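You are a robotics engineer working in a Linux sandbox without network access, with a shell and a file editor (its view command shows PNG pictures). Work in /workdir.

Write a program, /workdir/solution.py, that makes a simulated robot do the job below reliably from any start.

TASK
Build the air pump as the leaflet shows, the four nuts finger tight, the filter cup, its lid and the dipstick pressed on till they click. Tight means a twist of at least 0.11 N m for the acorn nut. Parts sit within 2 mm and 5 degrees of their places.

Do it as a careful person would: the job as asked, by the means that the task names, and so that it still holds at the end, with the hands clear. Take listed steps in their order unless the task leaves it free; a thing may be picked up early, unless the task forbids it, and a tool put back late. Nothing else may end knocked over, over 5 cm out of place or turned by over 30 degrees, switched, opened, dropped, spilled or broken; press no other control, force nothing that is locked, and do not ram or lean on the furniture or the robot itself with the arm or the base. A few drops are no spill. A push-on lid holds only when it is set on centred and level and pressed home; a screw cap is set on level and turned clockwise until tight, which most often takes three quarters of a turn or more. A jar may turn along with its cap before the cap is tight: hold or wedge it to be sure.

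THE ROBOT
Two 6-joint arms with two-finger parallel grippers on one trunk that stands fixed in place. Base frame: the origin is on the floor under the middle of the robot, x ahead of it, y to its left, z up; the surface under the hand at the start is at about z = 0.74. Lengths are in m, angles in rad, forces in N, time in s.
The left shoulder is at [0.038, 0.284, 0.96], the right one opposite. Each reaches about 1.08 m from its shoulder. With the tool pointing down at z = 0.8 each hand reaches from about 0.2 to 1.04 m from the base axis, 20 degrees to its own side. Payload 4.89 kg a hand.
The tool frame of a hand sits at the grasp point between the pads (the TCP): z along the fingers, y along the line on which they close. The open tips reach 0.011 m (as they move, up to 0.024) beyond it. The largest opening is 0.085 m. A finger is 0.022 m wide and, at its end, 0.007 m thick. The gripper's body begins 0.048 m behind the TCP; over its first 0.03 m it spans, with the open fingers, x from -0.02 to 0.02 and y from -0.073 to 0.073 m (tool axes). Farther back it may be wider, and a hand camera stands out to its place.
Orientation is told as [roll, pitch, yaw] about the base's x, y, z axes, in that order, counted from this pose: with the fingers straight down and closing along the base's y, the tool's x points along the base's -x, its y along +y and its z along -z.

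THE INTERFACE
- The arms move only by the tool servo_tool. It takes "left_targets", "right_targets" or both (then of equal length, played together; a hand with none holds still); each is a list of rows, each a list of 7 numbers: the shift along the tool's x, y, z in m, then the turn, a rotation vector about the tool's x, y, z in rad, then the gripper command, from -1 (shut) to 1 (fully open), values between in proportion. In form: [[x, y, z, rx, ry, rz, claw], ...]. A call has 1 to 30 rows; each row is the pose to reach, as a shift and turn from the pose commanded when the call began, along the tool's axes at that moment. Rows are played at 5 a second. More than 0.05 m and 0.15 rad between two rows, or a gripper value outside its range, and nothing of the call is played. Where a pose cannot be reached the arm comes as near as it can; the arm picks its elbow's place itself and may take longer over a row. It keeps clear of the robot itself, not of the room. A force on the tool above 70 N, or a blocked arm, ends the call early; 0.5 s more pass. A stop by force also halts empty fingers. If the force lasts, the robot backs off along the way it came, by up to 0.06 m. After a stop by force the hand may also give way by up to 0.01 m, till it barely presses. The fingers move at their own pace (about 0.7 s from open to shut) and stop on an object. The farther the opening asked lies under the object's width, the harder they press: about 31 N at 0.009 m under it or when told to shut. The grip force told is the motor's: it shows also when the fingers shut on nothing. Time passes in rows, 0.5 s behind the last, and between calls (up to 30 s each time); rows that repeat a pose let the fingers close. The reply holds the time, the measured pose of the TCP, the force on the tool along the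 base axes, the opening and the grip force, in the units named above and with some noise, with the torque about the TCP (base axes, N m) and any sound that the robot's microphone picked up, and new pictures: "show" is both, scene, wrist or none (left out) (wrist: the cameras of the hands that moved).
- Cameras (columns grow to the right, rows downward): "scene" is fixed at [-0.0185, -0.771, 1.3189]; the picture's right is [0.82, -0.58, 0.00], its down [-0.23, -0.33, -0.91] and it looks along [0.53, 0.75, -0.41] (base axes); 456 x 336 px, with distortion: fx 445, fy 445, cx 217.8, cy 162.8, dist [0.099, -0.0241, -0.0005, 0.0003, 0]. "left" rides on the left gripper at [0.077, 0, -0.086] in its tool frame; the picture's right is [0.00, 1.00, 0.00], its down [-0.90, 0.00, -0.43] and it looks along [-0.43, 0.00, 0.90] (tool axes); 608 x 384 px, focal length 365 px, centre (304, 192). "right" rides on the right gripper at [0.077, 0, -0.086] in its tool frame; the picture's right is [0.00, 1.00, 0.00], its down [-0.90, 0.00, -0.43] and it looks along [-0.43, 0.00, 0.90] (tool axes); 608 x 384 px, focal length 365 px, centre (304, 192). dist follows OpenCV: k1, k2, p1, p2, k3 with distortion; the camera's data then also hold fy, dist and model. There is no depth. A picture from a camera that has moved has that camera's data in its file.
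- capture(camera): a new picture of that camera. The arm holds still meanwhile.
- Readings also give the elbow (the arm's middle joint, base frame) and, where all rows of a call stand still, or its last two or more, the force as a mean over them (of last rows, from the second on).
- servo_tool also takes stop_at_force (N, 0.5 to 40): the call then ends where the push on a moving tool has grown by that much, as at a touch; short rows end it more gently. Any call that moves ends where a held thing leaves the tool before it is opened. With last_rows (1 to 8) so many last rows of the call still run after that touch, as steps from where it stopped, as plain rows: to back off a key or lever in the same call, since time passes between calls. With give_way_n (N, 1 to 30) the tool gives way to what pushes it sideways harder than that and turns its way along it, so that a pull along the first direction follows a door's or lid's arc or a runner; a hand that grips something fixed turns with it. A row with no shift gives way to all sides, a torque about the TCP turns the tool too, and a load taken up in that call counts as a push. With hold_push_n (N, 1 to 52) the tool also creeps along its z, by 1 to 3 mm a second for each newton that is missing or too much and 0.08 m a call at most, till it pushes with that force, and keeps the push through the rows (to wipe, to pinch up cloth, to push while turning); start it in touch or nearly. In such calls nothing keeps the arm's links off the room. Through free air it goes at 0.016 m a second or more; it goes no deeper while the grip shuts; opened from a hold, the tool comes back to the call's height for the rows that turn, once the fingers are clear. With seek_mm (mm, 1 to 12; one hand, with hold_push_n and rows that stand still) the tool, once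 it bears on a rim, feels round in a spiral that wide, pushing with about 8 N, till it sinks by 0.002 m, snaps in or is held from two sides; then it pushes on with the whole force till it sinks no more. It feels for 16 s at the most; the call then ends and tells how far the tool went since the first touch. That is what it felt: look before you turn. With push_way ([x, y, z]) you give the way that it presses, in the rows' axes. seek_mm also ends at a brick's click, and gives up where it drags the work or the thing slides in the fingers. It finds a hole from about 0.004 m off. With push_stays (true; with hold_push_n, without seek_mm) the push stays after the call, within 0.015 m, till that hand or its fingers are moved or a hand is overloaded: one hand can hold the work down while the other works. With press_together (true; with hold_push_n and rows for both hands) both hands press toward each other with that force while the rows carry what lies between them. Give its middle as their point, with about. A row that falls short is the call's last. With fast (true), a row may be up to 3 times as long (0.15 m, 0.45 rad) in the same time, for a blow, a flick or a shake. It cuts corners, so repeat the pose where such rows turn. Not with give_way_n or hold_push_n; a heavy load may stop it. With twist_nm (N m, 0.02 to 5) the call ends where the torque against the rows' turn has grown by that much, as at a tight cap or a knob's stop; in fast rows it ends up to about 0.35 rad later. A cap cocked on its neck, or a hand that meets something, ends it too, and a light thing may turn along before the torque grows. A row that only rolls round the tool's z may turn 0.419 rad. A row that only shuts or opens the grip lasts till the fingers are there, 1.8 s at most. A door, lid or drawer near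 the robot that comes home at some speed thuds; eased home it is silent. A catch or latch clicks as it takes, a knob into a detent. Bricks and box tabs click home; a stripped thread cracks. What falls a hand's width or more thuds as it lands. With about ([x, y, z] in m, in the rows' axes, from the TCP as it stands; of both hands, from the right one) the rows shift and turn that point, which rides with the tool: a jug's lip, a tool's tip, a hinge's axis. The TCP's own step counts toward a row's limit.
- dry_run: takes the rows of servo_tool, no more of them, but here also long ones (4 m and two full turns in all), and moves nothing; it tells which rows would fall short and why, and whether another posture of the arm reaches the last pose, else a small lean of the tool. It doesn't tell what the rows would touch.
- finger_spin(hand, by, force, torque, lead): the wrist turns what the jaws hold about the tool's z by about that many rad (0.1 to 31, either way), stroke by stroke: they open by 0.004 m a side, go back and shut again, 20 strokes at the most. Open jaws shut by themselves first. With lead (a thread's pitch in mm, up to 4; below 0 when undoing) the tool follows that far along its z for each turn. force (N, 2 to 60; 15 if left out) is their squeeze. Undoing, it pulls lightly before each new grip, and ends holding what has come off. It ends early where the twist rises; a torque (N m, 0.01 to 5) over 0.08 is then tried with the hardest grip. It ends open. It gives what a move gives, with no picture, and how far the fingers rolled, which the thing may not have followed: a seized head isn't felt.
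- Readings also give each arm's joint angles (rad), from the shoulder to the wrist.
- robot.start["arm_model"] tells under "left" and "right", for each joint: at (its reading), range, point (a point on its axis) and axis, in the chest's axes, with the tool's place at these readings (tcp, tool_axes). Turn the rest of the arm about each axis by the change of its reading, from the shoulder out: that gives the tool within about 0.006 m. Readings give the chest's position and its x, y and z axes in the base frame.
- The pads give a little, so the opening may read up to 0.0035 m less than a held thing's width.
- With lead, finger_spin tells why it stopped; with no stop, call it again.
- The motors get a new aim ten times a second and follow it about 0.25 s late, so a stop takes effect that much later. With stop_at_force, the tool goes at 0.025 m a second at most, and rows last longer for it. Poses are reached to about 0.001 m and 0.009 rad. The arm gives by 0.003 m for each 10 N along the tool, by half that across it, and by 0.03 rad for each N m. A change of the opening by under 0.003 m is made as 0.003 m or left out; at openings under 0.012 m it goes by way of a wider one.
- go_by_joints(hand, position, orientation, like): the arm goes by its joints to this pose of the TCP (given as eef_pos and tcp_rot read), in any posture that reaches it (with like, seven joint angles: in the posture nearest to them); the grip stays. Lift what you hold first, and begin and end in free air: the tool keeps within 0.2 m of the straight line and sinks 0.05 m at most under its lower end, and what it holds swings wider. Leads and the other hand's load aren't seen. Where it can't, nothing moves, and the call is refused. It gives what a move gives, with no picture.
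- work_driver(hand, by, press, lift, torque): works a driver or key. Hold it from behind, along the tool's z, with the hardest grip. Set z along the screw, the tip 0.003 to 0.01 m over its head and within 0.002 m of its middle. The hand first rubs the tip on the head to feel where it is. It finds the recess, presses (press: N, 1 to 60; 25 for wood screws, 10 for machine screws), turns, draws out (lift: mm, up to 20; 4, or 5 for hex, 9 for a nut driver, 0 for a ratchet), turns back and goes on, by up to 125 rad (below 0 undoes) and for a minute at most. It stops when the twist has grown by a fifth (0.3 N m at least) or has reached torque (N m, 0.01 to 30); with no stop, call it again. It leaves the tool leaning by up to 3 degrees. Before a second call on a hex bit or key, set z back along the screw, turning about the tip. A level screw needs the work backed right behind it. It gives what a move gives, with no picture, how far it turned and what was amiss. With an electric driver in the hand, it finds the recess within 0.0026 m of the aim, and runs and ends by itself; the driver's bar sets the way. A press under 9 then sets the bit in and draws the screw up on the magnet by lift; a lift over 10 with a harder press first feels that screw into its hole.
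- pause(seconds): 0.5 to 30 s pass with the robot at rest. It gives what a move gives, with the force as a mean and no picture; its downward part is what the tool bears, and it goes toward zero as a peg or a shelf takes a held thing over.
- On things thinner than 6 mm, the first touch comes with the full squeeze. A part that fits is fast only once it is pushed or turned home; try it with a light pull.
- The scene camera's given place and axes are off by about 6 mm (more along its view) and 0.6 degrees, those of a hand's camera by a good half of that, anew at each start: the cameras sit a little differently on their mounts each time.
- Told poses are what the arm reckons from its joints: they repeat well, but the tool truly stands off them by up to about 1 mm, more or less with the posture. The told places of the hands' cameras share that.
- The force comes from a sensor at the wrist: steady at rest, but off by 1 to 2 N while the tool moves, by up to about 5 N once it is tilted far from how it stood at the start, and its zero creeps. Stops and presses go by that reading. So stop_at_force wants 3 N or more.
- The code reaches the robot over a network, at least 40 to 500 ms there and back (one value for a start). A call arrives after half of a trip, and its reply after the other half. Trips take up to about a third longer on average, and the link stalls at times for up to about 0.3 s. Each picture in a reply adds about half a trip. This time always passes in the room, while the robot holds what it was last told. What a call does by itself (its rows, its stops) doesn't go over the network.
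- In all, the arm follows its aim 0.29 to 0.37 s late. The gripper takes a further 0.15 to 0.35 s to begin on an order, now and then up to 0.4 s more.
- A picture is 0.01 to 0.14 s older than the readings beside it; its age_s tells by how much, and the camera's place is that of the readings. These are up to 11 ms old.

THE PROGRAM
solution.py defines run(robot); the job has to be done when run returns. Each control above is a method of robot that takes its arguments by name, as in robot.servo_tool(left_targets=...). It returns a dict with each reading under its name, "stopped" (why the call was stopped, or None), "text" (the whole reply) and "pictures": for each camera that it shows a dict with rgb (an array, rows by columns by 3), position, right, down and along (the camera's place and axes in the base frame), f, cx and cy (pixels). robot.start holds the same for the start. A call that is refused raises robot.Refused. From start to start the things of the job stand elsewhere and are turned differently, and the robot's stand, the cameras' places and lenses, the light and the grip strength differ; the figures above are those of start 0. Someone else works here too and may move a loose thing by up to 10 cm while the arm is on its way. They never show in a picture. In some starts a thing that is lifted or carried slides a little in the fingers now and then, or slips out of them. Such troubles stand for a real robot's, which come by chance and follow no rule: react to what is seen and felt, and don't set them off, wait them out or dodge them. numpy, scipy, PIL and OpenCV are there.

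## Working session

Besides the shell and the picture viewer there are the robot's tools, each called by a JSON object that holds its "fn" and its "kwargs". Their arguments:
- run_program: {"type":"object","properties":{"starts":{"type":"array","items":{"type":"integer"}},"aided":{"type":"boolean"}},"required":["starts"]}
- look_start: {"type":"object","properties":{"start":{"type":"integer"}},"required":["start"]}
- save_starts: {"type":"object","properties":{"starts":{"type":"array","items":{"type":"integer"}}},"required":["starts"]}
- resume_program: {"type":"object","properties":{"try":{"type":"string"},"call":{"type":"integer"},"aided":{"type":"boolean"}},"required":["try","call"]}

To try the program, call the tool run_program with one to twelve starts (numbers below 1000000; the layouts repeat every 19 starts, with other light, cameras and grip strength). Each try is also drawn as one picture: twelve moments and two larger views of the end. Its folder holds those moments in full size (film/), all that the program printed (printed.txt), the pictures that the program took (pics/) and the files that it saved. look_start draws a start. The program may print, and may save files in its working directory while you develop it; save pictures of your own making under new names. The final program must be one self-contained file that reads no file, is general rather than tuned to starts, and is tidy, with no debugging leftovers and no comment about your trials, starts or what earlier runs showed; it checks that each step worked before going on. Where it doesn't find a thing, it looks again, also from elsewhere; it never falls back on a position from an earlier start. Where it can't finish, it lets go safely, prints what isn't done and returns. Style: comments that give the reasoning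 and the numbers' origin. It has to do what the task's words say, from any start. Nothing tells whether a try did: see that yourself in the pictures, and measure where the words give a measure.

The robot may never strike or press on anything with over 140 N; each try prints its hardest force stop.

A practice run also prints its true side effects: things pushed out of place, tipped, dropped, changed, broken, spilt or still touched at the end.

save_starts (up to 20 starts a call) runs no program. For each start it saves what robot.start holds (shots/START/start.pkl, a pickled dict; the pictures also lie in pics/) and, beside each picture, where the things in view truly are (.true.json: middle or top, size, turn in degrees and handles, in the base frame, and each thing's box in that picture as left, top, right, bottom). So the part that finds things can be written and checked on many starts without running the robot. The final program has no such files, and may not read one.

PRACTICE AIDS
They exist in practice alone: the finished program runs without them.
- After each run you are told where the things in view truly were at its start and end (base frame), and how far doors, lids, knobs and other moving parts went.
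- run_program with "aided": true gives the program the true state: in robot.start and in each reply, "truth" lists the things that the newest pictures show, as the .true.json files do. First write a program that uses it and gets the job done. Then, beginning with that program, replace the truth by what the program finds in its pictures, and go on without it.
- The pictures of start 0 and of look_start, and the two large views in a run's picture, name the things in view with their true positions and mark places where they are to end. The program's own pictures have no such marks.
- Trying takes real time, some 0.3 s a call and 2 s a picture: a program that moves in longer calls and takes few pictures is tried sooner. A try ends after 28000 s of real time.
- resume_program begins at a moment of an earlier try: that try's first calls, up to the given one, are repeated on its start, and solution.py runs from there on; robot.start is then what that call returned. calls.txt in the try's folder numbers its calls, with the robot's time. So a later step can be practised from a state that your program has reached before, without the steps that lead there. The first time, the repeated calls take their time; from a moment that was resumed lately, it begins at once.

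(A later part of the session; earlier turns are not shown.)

```bash
cd /workdir; wc -l src/*.py; cat src/g_job.py
```

```text
   171 src/a_geometry.py
   351 src/b_arm.py
   392 src/c_vision.py
   171 src/d_parts.py
   312 src/e_bench.py
   268 src/f_grasps.py
   580 src/g_job.py
  2245 total
# ---------------------------------------------------------------------------------------------
# The job
# ---------------------------------------------------------------------------------------------
BENCH_HEIGHT = 0.74     # as the task tells it; the pump's fit corrects it
PITCH = 1.25            # mm: the studs are M8
PUSHES = (14, 23, 34)   # push fits take 6 to 30 N, and the sensor may be off by a few


class Job:
    def __init__(self, robot):
        self.robot = robot
        self.arms = [Arm(robot, "left"), Arm(robot, "right")]
        self.bench = None
        self.busy = None            # the arm that is over the bench
        self.held = None            # the part in its fingers
        self.hold = None
        self.last_seen = None       # where to look first for the part that is wanted
        self.astray = None          # the kind of a part that has left its place and is not accounted for

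    # ----- moving and looking -----------------------------------------------------------------
    def solids(self, without=()):
        if self.bench is None:      # nothing on the bench is as high as the hands are at the start
            return Solids([block(pose(), (150, 2000), (-2000, 2000), (0, 1045))])
        return self.bench.solids(without)

    def use(self, arm):
        """Parks the other arm beside the bench, so that the two never meet."""
        for other in self.arms:
            if other is not arm and self.busy in (other, None):
                other.travel(pose((0.35, 0.7 * other.side, 1.12), tool_axes(np.pi)), self.solids())
        self.busy = arm

    def look(self, arm, target, distance, tilt=15, earlier=(), without=()):
        """A view of a point, from about `tilt` degrees off the vertical and from another side than the earlier ones."""
        self.use(arm)
        solids, hand = self.solids(), arm.hand
        screens = self.solids(without)
        options, now = [], arm.joints(arm.aim)
        for side, slant, farther in itertools.product(np.arange(0, 360, 30) * DEG, (0, 15, 30, 45), (0, 0.05, 0.11)):
            axes = tool_axes(side, (slant - 25.45) * DEG)
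            camera = pose(axes=axes) @ arm.mount
            # The point is put a little above the picture's middle, clear of the fingers.
            sight = camera[:3, :3] @ unit(np.array([0, -0.1, 1]))
            tool = pose(target - (distance + farther) * sight - camera[:3, 3], axes)
            if arm.joints(tool) is not None:
                alike = sum(max(0, 1 - angle_between(sight, target - view.eye) / (35 * DEG)) for view in earlier)
                options.append((abs(slant - tilt) / 30 + 12 * farther + arm.strain(tool, now) + 4 * alike, tool))
        options.sort(key=lambda option: option[0])
        probes = target + 0.008 * np.array([(0, 0, 0), (1, 0, 0), (-1, 0, 0), (0, 1, 0), (0, -1, 0)])
        for hidden_allowed in (0, 2, 5):
            for _, tool in options:
                hidden = screens.hide((tool @ arm.mount)[:3, 3], probes).sum() if hidden_allowed < 5 else 0
                if hidden <= hidden_allowed and arm.clearance(tool, hand, solids) > 0.008 and arm.path(arm.aim, tool, solids):
                    arm.travel(tool, solids)
                    return arm.picture()
        return None

    def nearest_arms(self, point):
        return sorted(self.arms, key=lambda arm: np.linalg.norm(apply(arm.mirror, arm.shoulder) - point)
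                      - 0.15 * (arm is self.busy))

    def glance(self, target, distance, **how):
        """A list with the view of the first arm that can take it."""
        for arm in self.nearest_arms(target):
            view = self.look(arm, target, distance, **how)
< truncated lines 129-345 >
... the fingers, since it may have slid on the way."""
        arm, kind = self.busy, self.held.kind
        view = arm.picture().mask_fingers()
        arm.unloaded = np.array(arm.reading("mean force"))
        if not self.still_held():
            raise Mishap(f"the {kind.name} has slipped out of the fingers")
        if not self.hold.rough:
            frame = in_fingers(kind, view.tool @ inverse(self.hold.tool), view)
            self.hold = dataclasses.replace(self.hold, tool=inverse(frame) @ view.tool)

    def let_go(self):
        """Opens just enough and rises clear of the part."""
        arm, rise = self.busy, depth_of(self.held.kind, self.hold) + 8 * MM
        arm.grip(self.hold.width + 7 * MM)
        self.held, arm.load = None, None
        arm.move(shifted(arm.aim, rise * UP))

    def put_down(self, goal):
        """Sets the held part down by feel, where it is to rest at this pose."""
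        arm, part = self.busy, self.held
        above = shifted(goal, 0.014 * UP)
        arm.travel(above @ self.hold.tool, self.solids())
        self.look_in_hand()
        arm.settle(above @ self.hold.tool)
        arm.feel(-0.02 * UP, 4)
        if (arm.measured @ inverse(self.hold.tool))[2, 3] > goal[2, 3] + 7 * MM and goal is not part.frame:
            raise Mishap(f"the {part.kind.name} does not get down to the bench")
        part.frame = goal
        self.last_seen, self.astray = part.waist, None
        self.bench.loose.append(part)
        self.let_go()

    def recover(self):
        """Frees the hand after a mishap; a part that it still holds is put back where it lay."""
        arm = self.busy
        arm.ease(8)         # the sensor alone may be off by 5 N
        if self.held and not self.still_held():
            self.last_seen, self.held, arm.load = arm.measured[:3, 3], None, None
        else:
            arm.shunned.append(arm.bound_for)
        if not self.held:
            arm.grip(max(arm.opening, arm.gap + 6 * MM))
        arm.retreat()
        if self.held:
            self.put_down(self.held.frame)

    # ----- setting in -------------------------------------------------------------------------
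    def bring(self, goal):
        """Carries the held part to a tool pose over the pump.

        It goes low over the bench and rises only beside the pump, so that it has not far to fall
        if it slips on the way.
        """
        def exposure(*ends):
            """The heights over the lowest way, summed over the rows."""
            paths = [arm.path(a, b, solids) for a, b in zip(ends, ends[1:])]
            return np.inf if None in paths else sum(max(0, tool[2, 3] - floor - 0.03) for legs in paths for tool in rows_of(legs))

        arm, solids = self.busy, self.solids()
        hand = arm.hand
        floor = self.bench.height + goal[2, 3] - moved_balls(goal, np.vstack(hand))[:, 2].min()
        feet = []
        for out, side, height in itertools.product((0.085, 0.1, 0.12, 0.15, 0.19), np.arange(0, 360, 22.5) * DEG, (0.035, 0.06)):
            foot = pose((*(goal[:3, 3] + out * heading(side))[:2], floor + height), goal[:3, :3])
            # Farther out, higher up and toward the bench's near edge are each a little worse.
            feet.append((math.dist(foot[:3, 3], arm.aim[:3, 3]) + 2 * out + 2 * height + 0.05 * max(0, -np.cos(side)), foot))
        ways, tried = [(exposure(arm.aim, goal), [goal])], []
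        for _, foot in sorted(feet, key=lambda foot: foot[0]) if arm.aim[2, 3] < goal[2, 3] - 0.02 else ():
            if len(tried) < 7 and all(math.dist(foot[:3, 3], other[:3, 3]) > 0.03 for other in tried) and all(
                    arm.clearance(shifted(foot, up * UP), hand, solids) > 0.01 for up in np.arange(0, goal[2, 3] - foot[2, 3], 0.02)):
                tried.append(foot)
                ways.append((exposure(arm.aim, foot, goal), [foot, goal]))
        for stop in min(ways, key=lambda way: way[0])[1]:
            arm.travel(stop, solids)

    def set_in(self, seat):
        """Brings the held part over its seat and lowers it by feel; tells whether the hand can go along all the way."""
        arm = self.busy
        # The part never sits in the fingers quite as planned. The last way is felt, so it may be a little tighter.
        tight = self.bench.solids(slack=1.5 * MM)
        for _ in range(3):
            _, goal = release_pose(arm, self.hold, seat, self.solids(), arm.aim)
            if goal is None:
                _, goal = release_pose(arm, self.hold, seat, tight, arm.aim)
            if goal is None:
                break
            over = pose(seat.raised(seat.entry + 12)[:3, 3], goal[:3, :3])
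            self.bring(over @ self.hold.tool)
            self.look_in_hand()
            if best_place(arm, self.hold, goal[None], tight)[1] is None:
                continue
            arm.settle(over @ self.hold.tool)
            if self.lower(seat, goal):
                return goal[2, 3] < seat.frame[2, 3] + 2.5 * MM
            arm.move(over @ self.hold.tool)
        raise Mishap(f"the {seat.kind.name} does not go onto its seat")

    def lower(self, seat, goal):
        """Feels the held part down to a pose; tells whether it got far enough."""
        def lacking():
            return (arm.measured @ inverse(self.hold.tool))[2, 3] - goal[2, 3]

        arm = self.busy
        # A nut stops on the start of the thread, and what clicks stops 4 mm over its seat.
        enough = (seat.entry - 1 if seat.kind is NUT else 5.5 if seat.clicks else 1.5) * MM
        for _ in range(3):
            before = lacking()
            arm.feel(-(before + 1.5 * MM) * UP, 5)
            if lacking() < enough or lacking() > before - 1.5 * MM:
                break
        if seat.kind is NUT:
            enough += 2.5 * MM
        elif not seat.clicks:       # once it is well on its guides, it may be the hand that has met something
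            enough = np.clip((seat.raised(seat.entry) - goal)[2, 3] / 2, enough, 0.015)
        if lacking() > enough and seat.kind is not NUT:
            arm.press(10, seek_mm=3)
            arm.ease()
        if not self.still_held():
            raise Mishap(f"the {seat.kind.name} has slipped out of the fingers")
        return lacking() < enough

    def screw_on(self):
        """Runs the held nut down its stud till the twist is well over the 0.11 N m that count as tight."""
        arm, travelled = self.busy, 0
        self.held, arm.load = None, None
        for _ in range(6):
            # Each call ends with the fingers open.
            arm.note(self.robot.finger_spin(hand=arm.name, by=20, force=20, torque=0.2, lead=PITCH))
            arm.aim, arm.opening, arm.sureness = arm.measured, arm.gap, 0
            travelled += PITCH * arm.reply["fingers rolled"] / (2 * np.pi)
            reason = str(arm.reply["stopped"])
            # The thread takes the nut 7.5 mm down; a twist before that is not yet the washer.
            tight = "torque asked" in reason and travelled > 6
            if tight or "nothing" in reason:
                break
        arm.move(shifted(arm.aim, 0.025 * UP))
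        return tight

    def push_home(self):
        """Pushes harder step by step, till there is a click or the fingers slide down the part."""
        arm = self.busy
        clicks, floor = arm.clicks, arm.measured[2, 3] - 8 * MM
        for force in PUSHES:
            arm.press(force)
            if arm.clicks > clicks or arm.measured[2, 3] < floor:
                break
        arm.ease()

    def tamp(self, part, seat):
        """Presses a part home with the finger tips on its top."""
        kind = seat.kind
        top = kind.shape.bodies[0 if kind is HEAD else -1][:, 2].max() * UP
        holds = [hold_at(top, turn(x=lean * DEG) @ FROM_ABOVE, seat.span, 0, -11 * abs(np.sin(lean * DEG)), 0)
                 for lean in (0, 9, -9, 18, -18, 27, -27)]
        solids = self.solids([part])
        plans = [(*release_pose(arm, hold, seat, solids), arm, hold) for arm in self.arms for hold in holds]
        _, goal, arm, hold = min(plans, key=lambda plan: plan[0] - 0.5 * (plan[2] is self.busy))
        if goal is None:
            return
        self.use(arm)
        arm.opening = hold.width
        over = pose(seat.raised(min(seat.entry, 60) + 10)[:3, 3], goal[:3, :3]) @ hold.tool
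        arm.travel(over, self.solids())
        arm.shunned.append(over)        # if this does not do it, the next try comes from another side
        arm.tare()
        arm.feel((goal @ hold.tool)[:3, 3] - over[:3, 3] - 2.5 * MM * UP, 8)
        if seat.clicks:
            self.push_home()
        arm.move(over)

    def seen_on(self, part, seat):
        """Whether pictures show the part on its seat; if so, its pose is set to what they show."""
        kind, views, top = seat.kind, [], apply(seat.frame, seat.kind.height * UP)
        inward = turn(z=bearing(self.bench.pump[:3, 3] - top))
        for tilt in (30, 15, 30):
            for view in self.glance(top, 0.17, tilt=tilt, earlier=views, without=[part]):
                for shape in pump_above(self.bench.local(top)[2]):
                    view.mask(shape, self.bench.pump)
                views.append(view)
                frame = fit(kind.shape, seat.frame, views, (0.001, 0.001, 0.002, 0.02, 0.02, 0.3 if kind is NUT else 0.01))
                off = inverse(seat.frame) @ frame
                # Parts on their seats score 0.4 to 0.9, empty seats 0.25 at most. But the head's round
                # corner looks like the outer half of a washer, so there the inner half has to show.
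                shown = judge(kind, frame, views) > 0.32 and (
                    kind is not WASHER or view.support(HALF_WASHER, pose(frame[:3, 3], inward)) > 0.4)
                # Heights are seen less surely than places, and a part that hangs on its guides is far higher.
                if shown and np.hypot(*off[:2, 3]) < 2 * MM and abs(off[2, 3]) < 3 * MM and angle_between(off[:3, 2], UP) < 4 * DEG:
                    part.frame = frame
                    return True
        return False

    def clicks(self):
        return sum(arm.clicks for arm in self.arms)

    def fasten(self, seat):
        """Sets the held part on its seat, screws or pushes it home and lets it go; tells whether a nut got tight."""
        self.last_seen, clicks = seat.frame[:3, 3], self.clicks()
        down = self.set_in(seat)
        if seat.kind is NUT:
            return self.screw_on()
        if down and seat.clicks and self.clicks() == clicks:
            self.push_home()
            self.hold.tool = inverse(seat.frame) @ self.busy.aim        # the fingers may have slid down it
        self.let_go()
        return False

    def confirm(self, seat, clicks):
        """Presses home a part that has not clicked or does not sit, and makes sure in pictures that it is on."""
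        def unclicked():
            return seat.clicks and self.clicks() == clicks

        part = Part(seat.kind, seat.frame)
        self.bench.built.append(part)
        for attempt in range(4):
            if unclicked() or attempt and seat.kind is not NUT:
                self.tamp(part, seat)
            if self.seen_on(part, seat):
                if not unclicked():
                    break
            elif attempt:
                raise Mishap(f"the {seat.kind.name} is not on its seat")
        self.astray = None
        return part.frame

    def install(self, seat):
        """Gets a part onto a seat, by way of the bench where needed; gives its pose there."""
        self.last_seen, troubled, tight, done, clicks = None, False, False, len(self.bench.built), self.clicks()
        self.bench.wary = True
        for arm in self.arms:
            arm.shunned.clear()
        for _ in range(30):         # a pinch often needs several tries
            try:
                if troubled:
                    self.recover()
                    troubled = False
                if not (self.astray and self.trace(seat)):
                    stopover = self.fetch(seat)
                    if stopover is not None:
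                        self.put_down(stopover)
                        continue
                    tight = self.fasten(seat)
                frame = self.confirm(seat, clicks)
                if seat.kind is NUT and not tight or seat.clicks and self.clicks() == clicks:
                    raise Failed(f"the {seat.kind.name} is on, but not fast")
                return frame
            except (Mishap, self.robot.Refused) as mishap:
                print(f"Trying again: {mishap}.")
                del self.bench.built[done:]
                troubled = True
        raise Failed(f"the {seat.kind.name} could not be fitted")

    def build(self):
        """The leaflet's steps. Heights are those of the parts' undersides over the bench."""
        def at(x, y, z, base=None):
            middle = self.bench.spot(0, 0) if base is None else base[:3, 3]
            return pose((*middle[:2], self.bench.height), self.bench.pump[:3, :3]) @ pose(np.array([x, y, z]) * MM)

        def stack(kind, z):
            return self.install(Seat(kind, at(0, 0, z), STUD_TOP - z, 44))

        stack(BASE_GASKET, DECK)
        stack(CYLINDER, 86)
        stack(COPPER_GASKET, 146)
        valve_plate = stack(VALVE_PLATE, 148)
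        self.install(Seat(INTAKE_VALVE, at(0, POCKET, 151, valve_plate), 5, 0))
        self.install(Seat(OUTLET_VALVE, at(0, -POCKET, 151, valve_plate), 5, 0))
        stack(HEAD_GASKET, 156)
        head = stack(HEAD, 157.5)
        for x, y in STUDS:
            self.install(Seat(WASHER, at(x, y, 183.5), STUD_TOP - 183.5, 10))
        for x, y in STUDS:
            self.install(Seat(NUT, at(x, y, 185.1), STUD_TOP - 185.1, 0, leans=(0,)))
        cup = self.install(Seat(CUP, at(0, SPIGOT, 183.5, head), 7.5, 28, clicks=True))
        self.install(Seat(ELEMENT, at(0, 0, 192.5, cup), 9.5, 14))
        self.install(Seat(LID, at(0, 0, 193.5, cup), 22, 15, clicks=True))
        # The hand has to lean away from the cylinder; this way round its camera sees the rod from the side.
        self.install(Seat(DIPSTICK, at(TUBE, 0, 15.2), 46, 0, clicks=True, leans=(-27, -36, -45, -54)))

    def withdraw(self):
        """Puts down what is still held and takes the hands away."""
        try:
            if self.held:
                self.recover()
            self.use(None)
        except (Mishap, self.robot.Refused) as trouble:
            print(f"The hands stay where they are: {trouble}.")


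def run(robot):
    job = Job(robot)
    try:
        job.survey()
        job.build()
        print("The pump is built.")
    except Exception as trouble:        # whatever it is, the hands have to let go and get clear
        built = [part.kind for part in job.bench.built] if job.bench else []
        print(f"Stopped: {trouble}.")
        print("Not fitted: " + ", ".join(kind.name for kind in KINDS if built.count(kind) < kind.count) + ".")
    job.withdraw()
```

```bash
cd /workdir; sed -n 62,285p src/g_job.py
```

```text
    def glance(self, target, distance, **how):
        """A list with the view of the first arm that can take it."""
        for arm in self.nearest_arms(target):
            view = self.look(arm, target, distance, **how)
            if view:
                return [view.mask_fingers()]
        return []

    # ----- getting to know the bench ----------------------------------------------------------
    def find_pump(self):
        """The pump's pose to a few mm, from high above."""
        body = Shape([prism(slab(114, 140, 1, 0, x=-11), 6.3), prism(slab(74, 100, 12, 6), 80)])
        for x, y in ((0.55, 0.1), (0.8, 0.15), (0.55, -0.3), (0.55, 0.45), (0.35, 0), (0.8, -0.3)):
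            for view in self.glance(np.array([x, y, BENCH_HEIGHT]), 0.52, tilt=0):
                tries = []
                for pixel in peaks(cv2.blur(view.paint("pump blue"), (91, 91)), 0.15, 61, 3):
                    spot = view.on_level(pixel, BENCH_HEIGHT + 0.02) - 0.02 * UP
                    for yaw in np.arange(-30, 31, 6) * DEG:
                        frame = view.centred(body, pose(spot, turn(z=yaw)), "pump blue")
                        for _ in range(2):
                            frame[:3, 3] = view.on_level(view.pixels(view.slide(PUMP, frame, 30)[:3, 3]), BENCH_HEIGHT)
                        frame = fit(PUMP, frame, [view], (0.01, 0.01, 0.005, 0, 0, 0.1))
                        tries.append((view.support(PUMP, frame), frame))
                score, frame = max(tries, key=lambda scored: scored[0], default=(0, None))
                if score > 0.55:
                    return frame
        raise Failed("the pump is nowhere to be seen")

    def survey(self):
        """Measures the pump, both cameras' mounts, the fittings and the loose parts."""
        self.bench = Bench(self.find_pump())
        views = []
        for arm in self.nearest_arms(self.bench.spot(0, 0)):
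            own, agreement = [], 0
            for tilt in (15, 30, 30, 30, 45, 45):
                own += filter(None, [self.look(arm, self.bench.spot(0, 0, 142), 0.25, tilt, own)])
                if len(own) >= 4:
                    pump, mount = calibrate(PUMP, self.bench.pump, own)
                    agreement = np.median([min(view.support(PUMP, pump), view.support(finger_shape(view.gap), view.tool))
                                           for view in own])
                    if agreement > 0.7:     # a true fit has about 0.8 of its edges borne out
                        break
            if agreement < 0.5:
                raise Failed(f"the {arm.name} camera does not show the pump as it should be")
            arm.mount = mount
            if views:
                shift = self.bench.pump[:3, 3] - pump[:3, 3]
                arm.rebase(shift)
                for view in own:
                    view.tool, view.camera = shifted(view.tool, shift), shifted(view.camera, shift)
            else:
                self.bench = Bench(pump)
            for x, y in ((-130, 130), (60, 130), (60, 380), (-130, 380)):
                own += filter(None, [self.look(arm, self.bench.spot(x, y * arm.side), 0.36, 0)])
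            views += [view.mask_fingers() for view in own]
        if not self.bench.measure_fittings(views):
            raise Failed("the board with the plates or the strip with the washers is not to be seen")
        self.bench.loose = self.bench.recognise(views, KINDS)
        # What is still missing may be hidden, and would be in the way there.
        self.search(lambda: not any(map(self.bench.lacking, KINDS)), 6)

    def search(self, done, most=None):
        """Looks round where a part was last and then all over the bench, till `done` says so."""
        bench = self.bench
        near = bench.spot(0, 0) if self.last_seen is None else np.array([*self.last_seen[:2], bench.height])
        spots = [bench.spot(x, y) for x, y in itertools.product((-120, 95), (0, -150, 150, -310, 310, -470, 450))]
        spots.sort(key=lambda spot: math.dist(spot, near))
        looks = [(near, 0.26, 0), (near, 0.22, 30)] if math.dist(near, bench.spot(0, 0)) > 0.06 else []
        looks += [(spot, 0.28, 0) for spot in spots] + [(spot, 0.22, 30) for spot in spots]
        views = []
        for target, distance, tilt in looks[:most]:
            if done():
                break
            views += self.glance(target, distance, tilt=tilt, earlier=views[-1:] if tilt else ())
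            bench.loose += bench.recognise(views[-2:], KINDS, bench.loose)

    def find(self, kind):
        """The loose parts of a kind. If the first search shows none, it may have been knocked over."""
        def parts():
            return [part for part in self.bench.loose if part.kind is kind]

        self.search(parts, 6)
        if not parts() and kind not in self.bench.fallen:
            self.bench.fallen.add(kind)
            self.search(parts)
        if not parts():
            self.bench.wary = False
            self.search(parts)
        if not parts():
            raise Failed(f"no {kind.name} is to be seen")
        return parts()

    def trace(self, seat):
        """Looks for the part that has gone astray; tells whether it has dropped onto its seat."""
        bench, kind = self.bench, self.astray
        lacking = bench.lacking(kind)
        bench.fallen.add(kind)
        at_seat = kind is seat.kind and math.dist(self.last_seen[:2], seat.frame[:2, 3]) < 0.05
        if at_seat:
            if self.seen_on(Part(kind, seat.frame), seat):
                return True
            # It may lie on what is built so far, or on the studs.
            top = max([DECK] + [bench.local(apply(part.frame, part.kind.shape.bodies[0]))[:, 2].max()
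                                for part in bench.built if part.kind.width > 50])
            levels = (top, STUD_TOP, (top + STUD_TOP) / 2) if kind.width > 50 else (top,)
            bench.loose += bench.recognise(self.glance(bench.spot(0, 0, top + 10), 0.2, tilt=0), [kind], bench.loose, levels)
        self.search(lambda: bench.lacking(kind) < lacking)
        if at_seat and kind is WASHER and bench.lacking(kind) == lacking:
            # Among the head's edges this is easily imagined, so it is believed only if nothing else is left.
            tip, views = seat.raised(seat.entry), []
            for tilt in (0, 30, 30):
                views += self.glance(tip[:3, 3], 0.16, tilt=tilt, earlier=views)
            bench.loose += hanging(tip, views)
        self.astray = None
        return False

    def update(self, part, views):
        """Measures a loose part anew; one that the last view does not show is struck from the list."""
        others = [other for other in self.bench.loose if other is not part]
        found = self.bench.measure(part.kind, part.frame, views, self.solids([part]))
        if len(views) == 1:
            # At first sight from near by, other ways of lying are weighed too.
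            rivals = self.bench.recognise(views, [part.kind], others)
            found = max([found] + [rival for rival in rivals if clash(rival, part)], key=score_of)
        else:
            # The arm is off by up to 1 mm, differently in each posture, so the latest view has the last word.
            found.frame = fit(part.kind.shape, found.frame, views[-1:], (MM, MM, 0, 0, 0, 0), (4, 3, 2, 1, 1),
                              views[-1].camera[:3, :3])
        if judge(part.kind, found.frame, views[-1:]) < 0.8 * SURE or any(clash(found, other) for other in others):
            self.bench.loose = others + self.bench.recognise(views[-1:], [part.kind], others)
            if len(self.bench.loose) == len(others):        # unlisted, it would be in the way unawares
                self.astray = part.kind
            raise Mishap(f"the {part.kind.name} is not where it was")
        part.frame, part.score = found.frame, found.score

    # ----- taking and putting down ------------------------------------------------------------
    def choose(self, parts, seat, slack=0.0):
        """Which of these parts to take, how, and whether straight to the seat."""
        arms = sorted(self.arms, key=lambda arm: arm is not self.busy)
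        for way in (Planner.to_seat, Planner.to_stand, Planner.to_open_spot):
            for part in sorted(parts, key=lambda part: part.lying):
                if part.kind is seat.kind or way is Planner.to_open_spot:
                    transfer = way(Planner(self.bench, arms, part, seat, slack), part)
                    if transfer:
                        return transfer, part, way is Planner.to_seat
        return None, parts[0], False

    def fetch(self, seat):
        """Takes a part for a seat; gives the pose to put it down at if it cannot go straight there."""
        transfer, part, _ = self.choose(self.find(seat.kind), seat)
        self.last_seen = part.waist
        arms = [transfer.arm] if transfer else self.nearest_arms(part.waist)
        view = next(filter(None, (self.look(arm, part.waist, 0.16 + part.kind.width * MM / 2, without=[part])
                                  for arm in arms)), None)
        if view is None:
            raise Mishap(f"no camera can be brought to the {part.kind.name}")
        self.update(part, [view.mask_fingers()])
        transfer, part, straight = self.choose([part], seat)
        near = sorted((other for other in self.bench.loose if math.dist(other.waist, part.waist) < 0.08),
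                      key=lambda other: math.dist(other.waist, part.waist))
        # Else what lies closest to it has to go first, or at last the hand gives up some of its safety margins.
        for parts, slack in ((near[1:], 0), (near, 2 * MM), (near, 4 * MM)):
            if parts and transfer is None:
                transfer, part, straight = self.choose(parts, seat, slack)
        if transfer is None:
            raise Failed(f"there is no way to grip the {seat.kind.name} where it lies")
        self.use(transfer.arm)
        self.take(part, transfer, view)
        return None if straight else transfer.goal

    def take(self, part, transfer, first_view):
        """Looks at a part once more from just above, grips it and lifts it."""
        arm, hold, kind = transfer.arm, transfer.hold, part.kind
        arm.opening = transfer.opening
        depth, planned = depth_of(kind, hold), part.frame @ hold.tool
        arm.travel(backed(planned, max(0.04, depth + 0.02)), self.solids())
        self.update(part, [first_view, arm.picture().mask_fingers()])
        tool = part.frame @ hold.tool
        if len(line(planned, tool, 8 * MM, 16 * DEG)) > 2:      # the way there was found free only as planned
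            raise Mishap(f"the {kind.name} lies otherwise than it seemed")
        arm.settle(backed(tool, depth + 3 * MM))
        # The finger tips reach farther as they close.
        growth = tip_reach(hold.width) - tip_reach(transfer.opening)
        skimming = self.solids([part]).clearance(moved_balls(shifted(tool, -2.5 * MM * UP), gripper_balls(hold.width)[0])) < 0
        if hold.pinch:
            arm.feel((depth + growth + 6 * MM) * tool[:3, 2], 3, step=MM)
            touched = True
        else:
            touched = arm.feel((depth + 3 * MM) * tool[:3, 2], 5)
        if touched and (tool[:3, 3] - arm.measured[:3, 3]) @ tool[:3, 2] > 2 * MM:
            raise Mishap(f"a finger met something over the {kind.name}")
        if hold.width < 6 * MM:         # the very end of a rod would shoot out of the closing fingers
            arm.feel(12 * MM * part.frame[:3, 2], 4, step=MM)
        elif hold.pinch:
            arm.press(4)        # keeps the tips down; a harder push flicks the part away
        elif touched and growth > 1.2 * MM:
            arm.play([backed(arm.aim, growth - 0.7 * MM)])
        elif not touched and part.lying and hold.width < 18 * MM and skimming:
            # So low a part is taken by little more than the pads' corners, and every millimetre counts.
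            arm.feel(-2.5 * MM * UP, 3, step=MM)
        # The pads give by up to 3.5 mm, and a part may turn in them to its narrowest.
        widths = [hold.width, *([kind.width * MM] if hold.rough else []), *([kind.crosswise * MM] if kind is NUT else [])]
        arm.grip(min(widths) - 10 * MM)
        if not (min(widths) + arm.opening) / 2 < arm.gap < max(widths) + 2 * MM:
            raise Mishap(f"the fingers did not close on the {kind.name}")
        # The pads have drawn the part to their middle.
        gripped = inverse(arm.measured) @ part.frame
        gripped[1, 3] -= apply(gripped, kind.waist * MM * UP)[1]
        self.bench.loose.remove(part)
        self.held, self.hold = part, dataclasses.replace(hold, tool=inverse(gripped), width=arm.gap)
        self.astray, arm.load = kind, moved_balls(gripped, kind.balls)
        if hold.pinch:
            arm.move(shifted(arm.aim, 6 * MM * UP), step=0.6 * MM)
        arm.move(shifted(arm.aim, 0.025 * UP))

    def still_held(self):
        """Empty fingers close on to the opening asked, 10 mm under the part's width."""
        return self.held is not None and self.busy.gap > (self.hold.width + self.busy.opening) / 2

    def look_in_hand(self):
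        """Measures how the part sits in the fingers, since it may have slid on the way."""
        arm, kind = self.busy, self.held.kind
        view = arm.picture().mask_fingers()
        arm.unloaded = np.array(arm.reading("mean force"))
```

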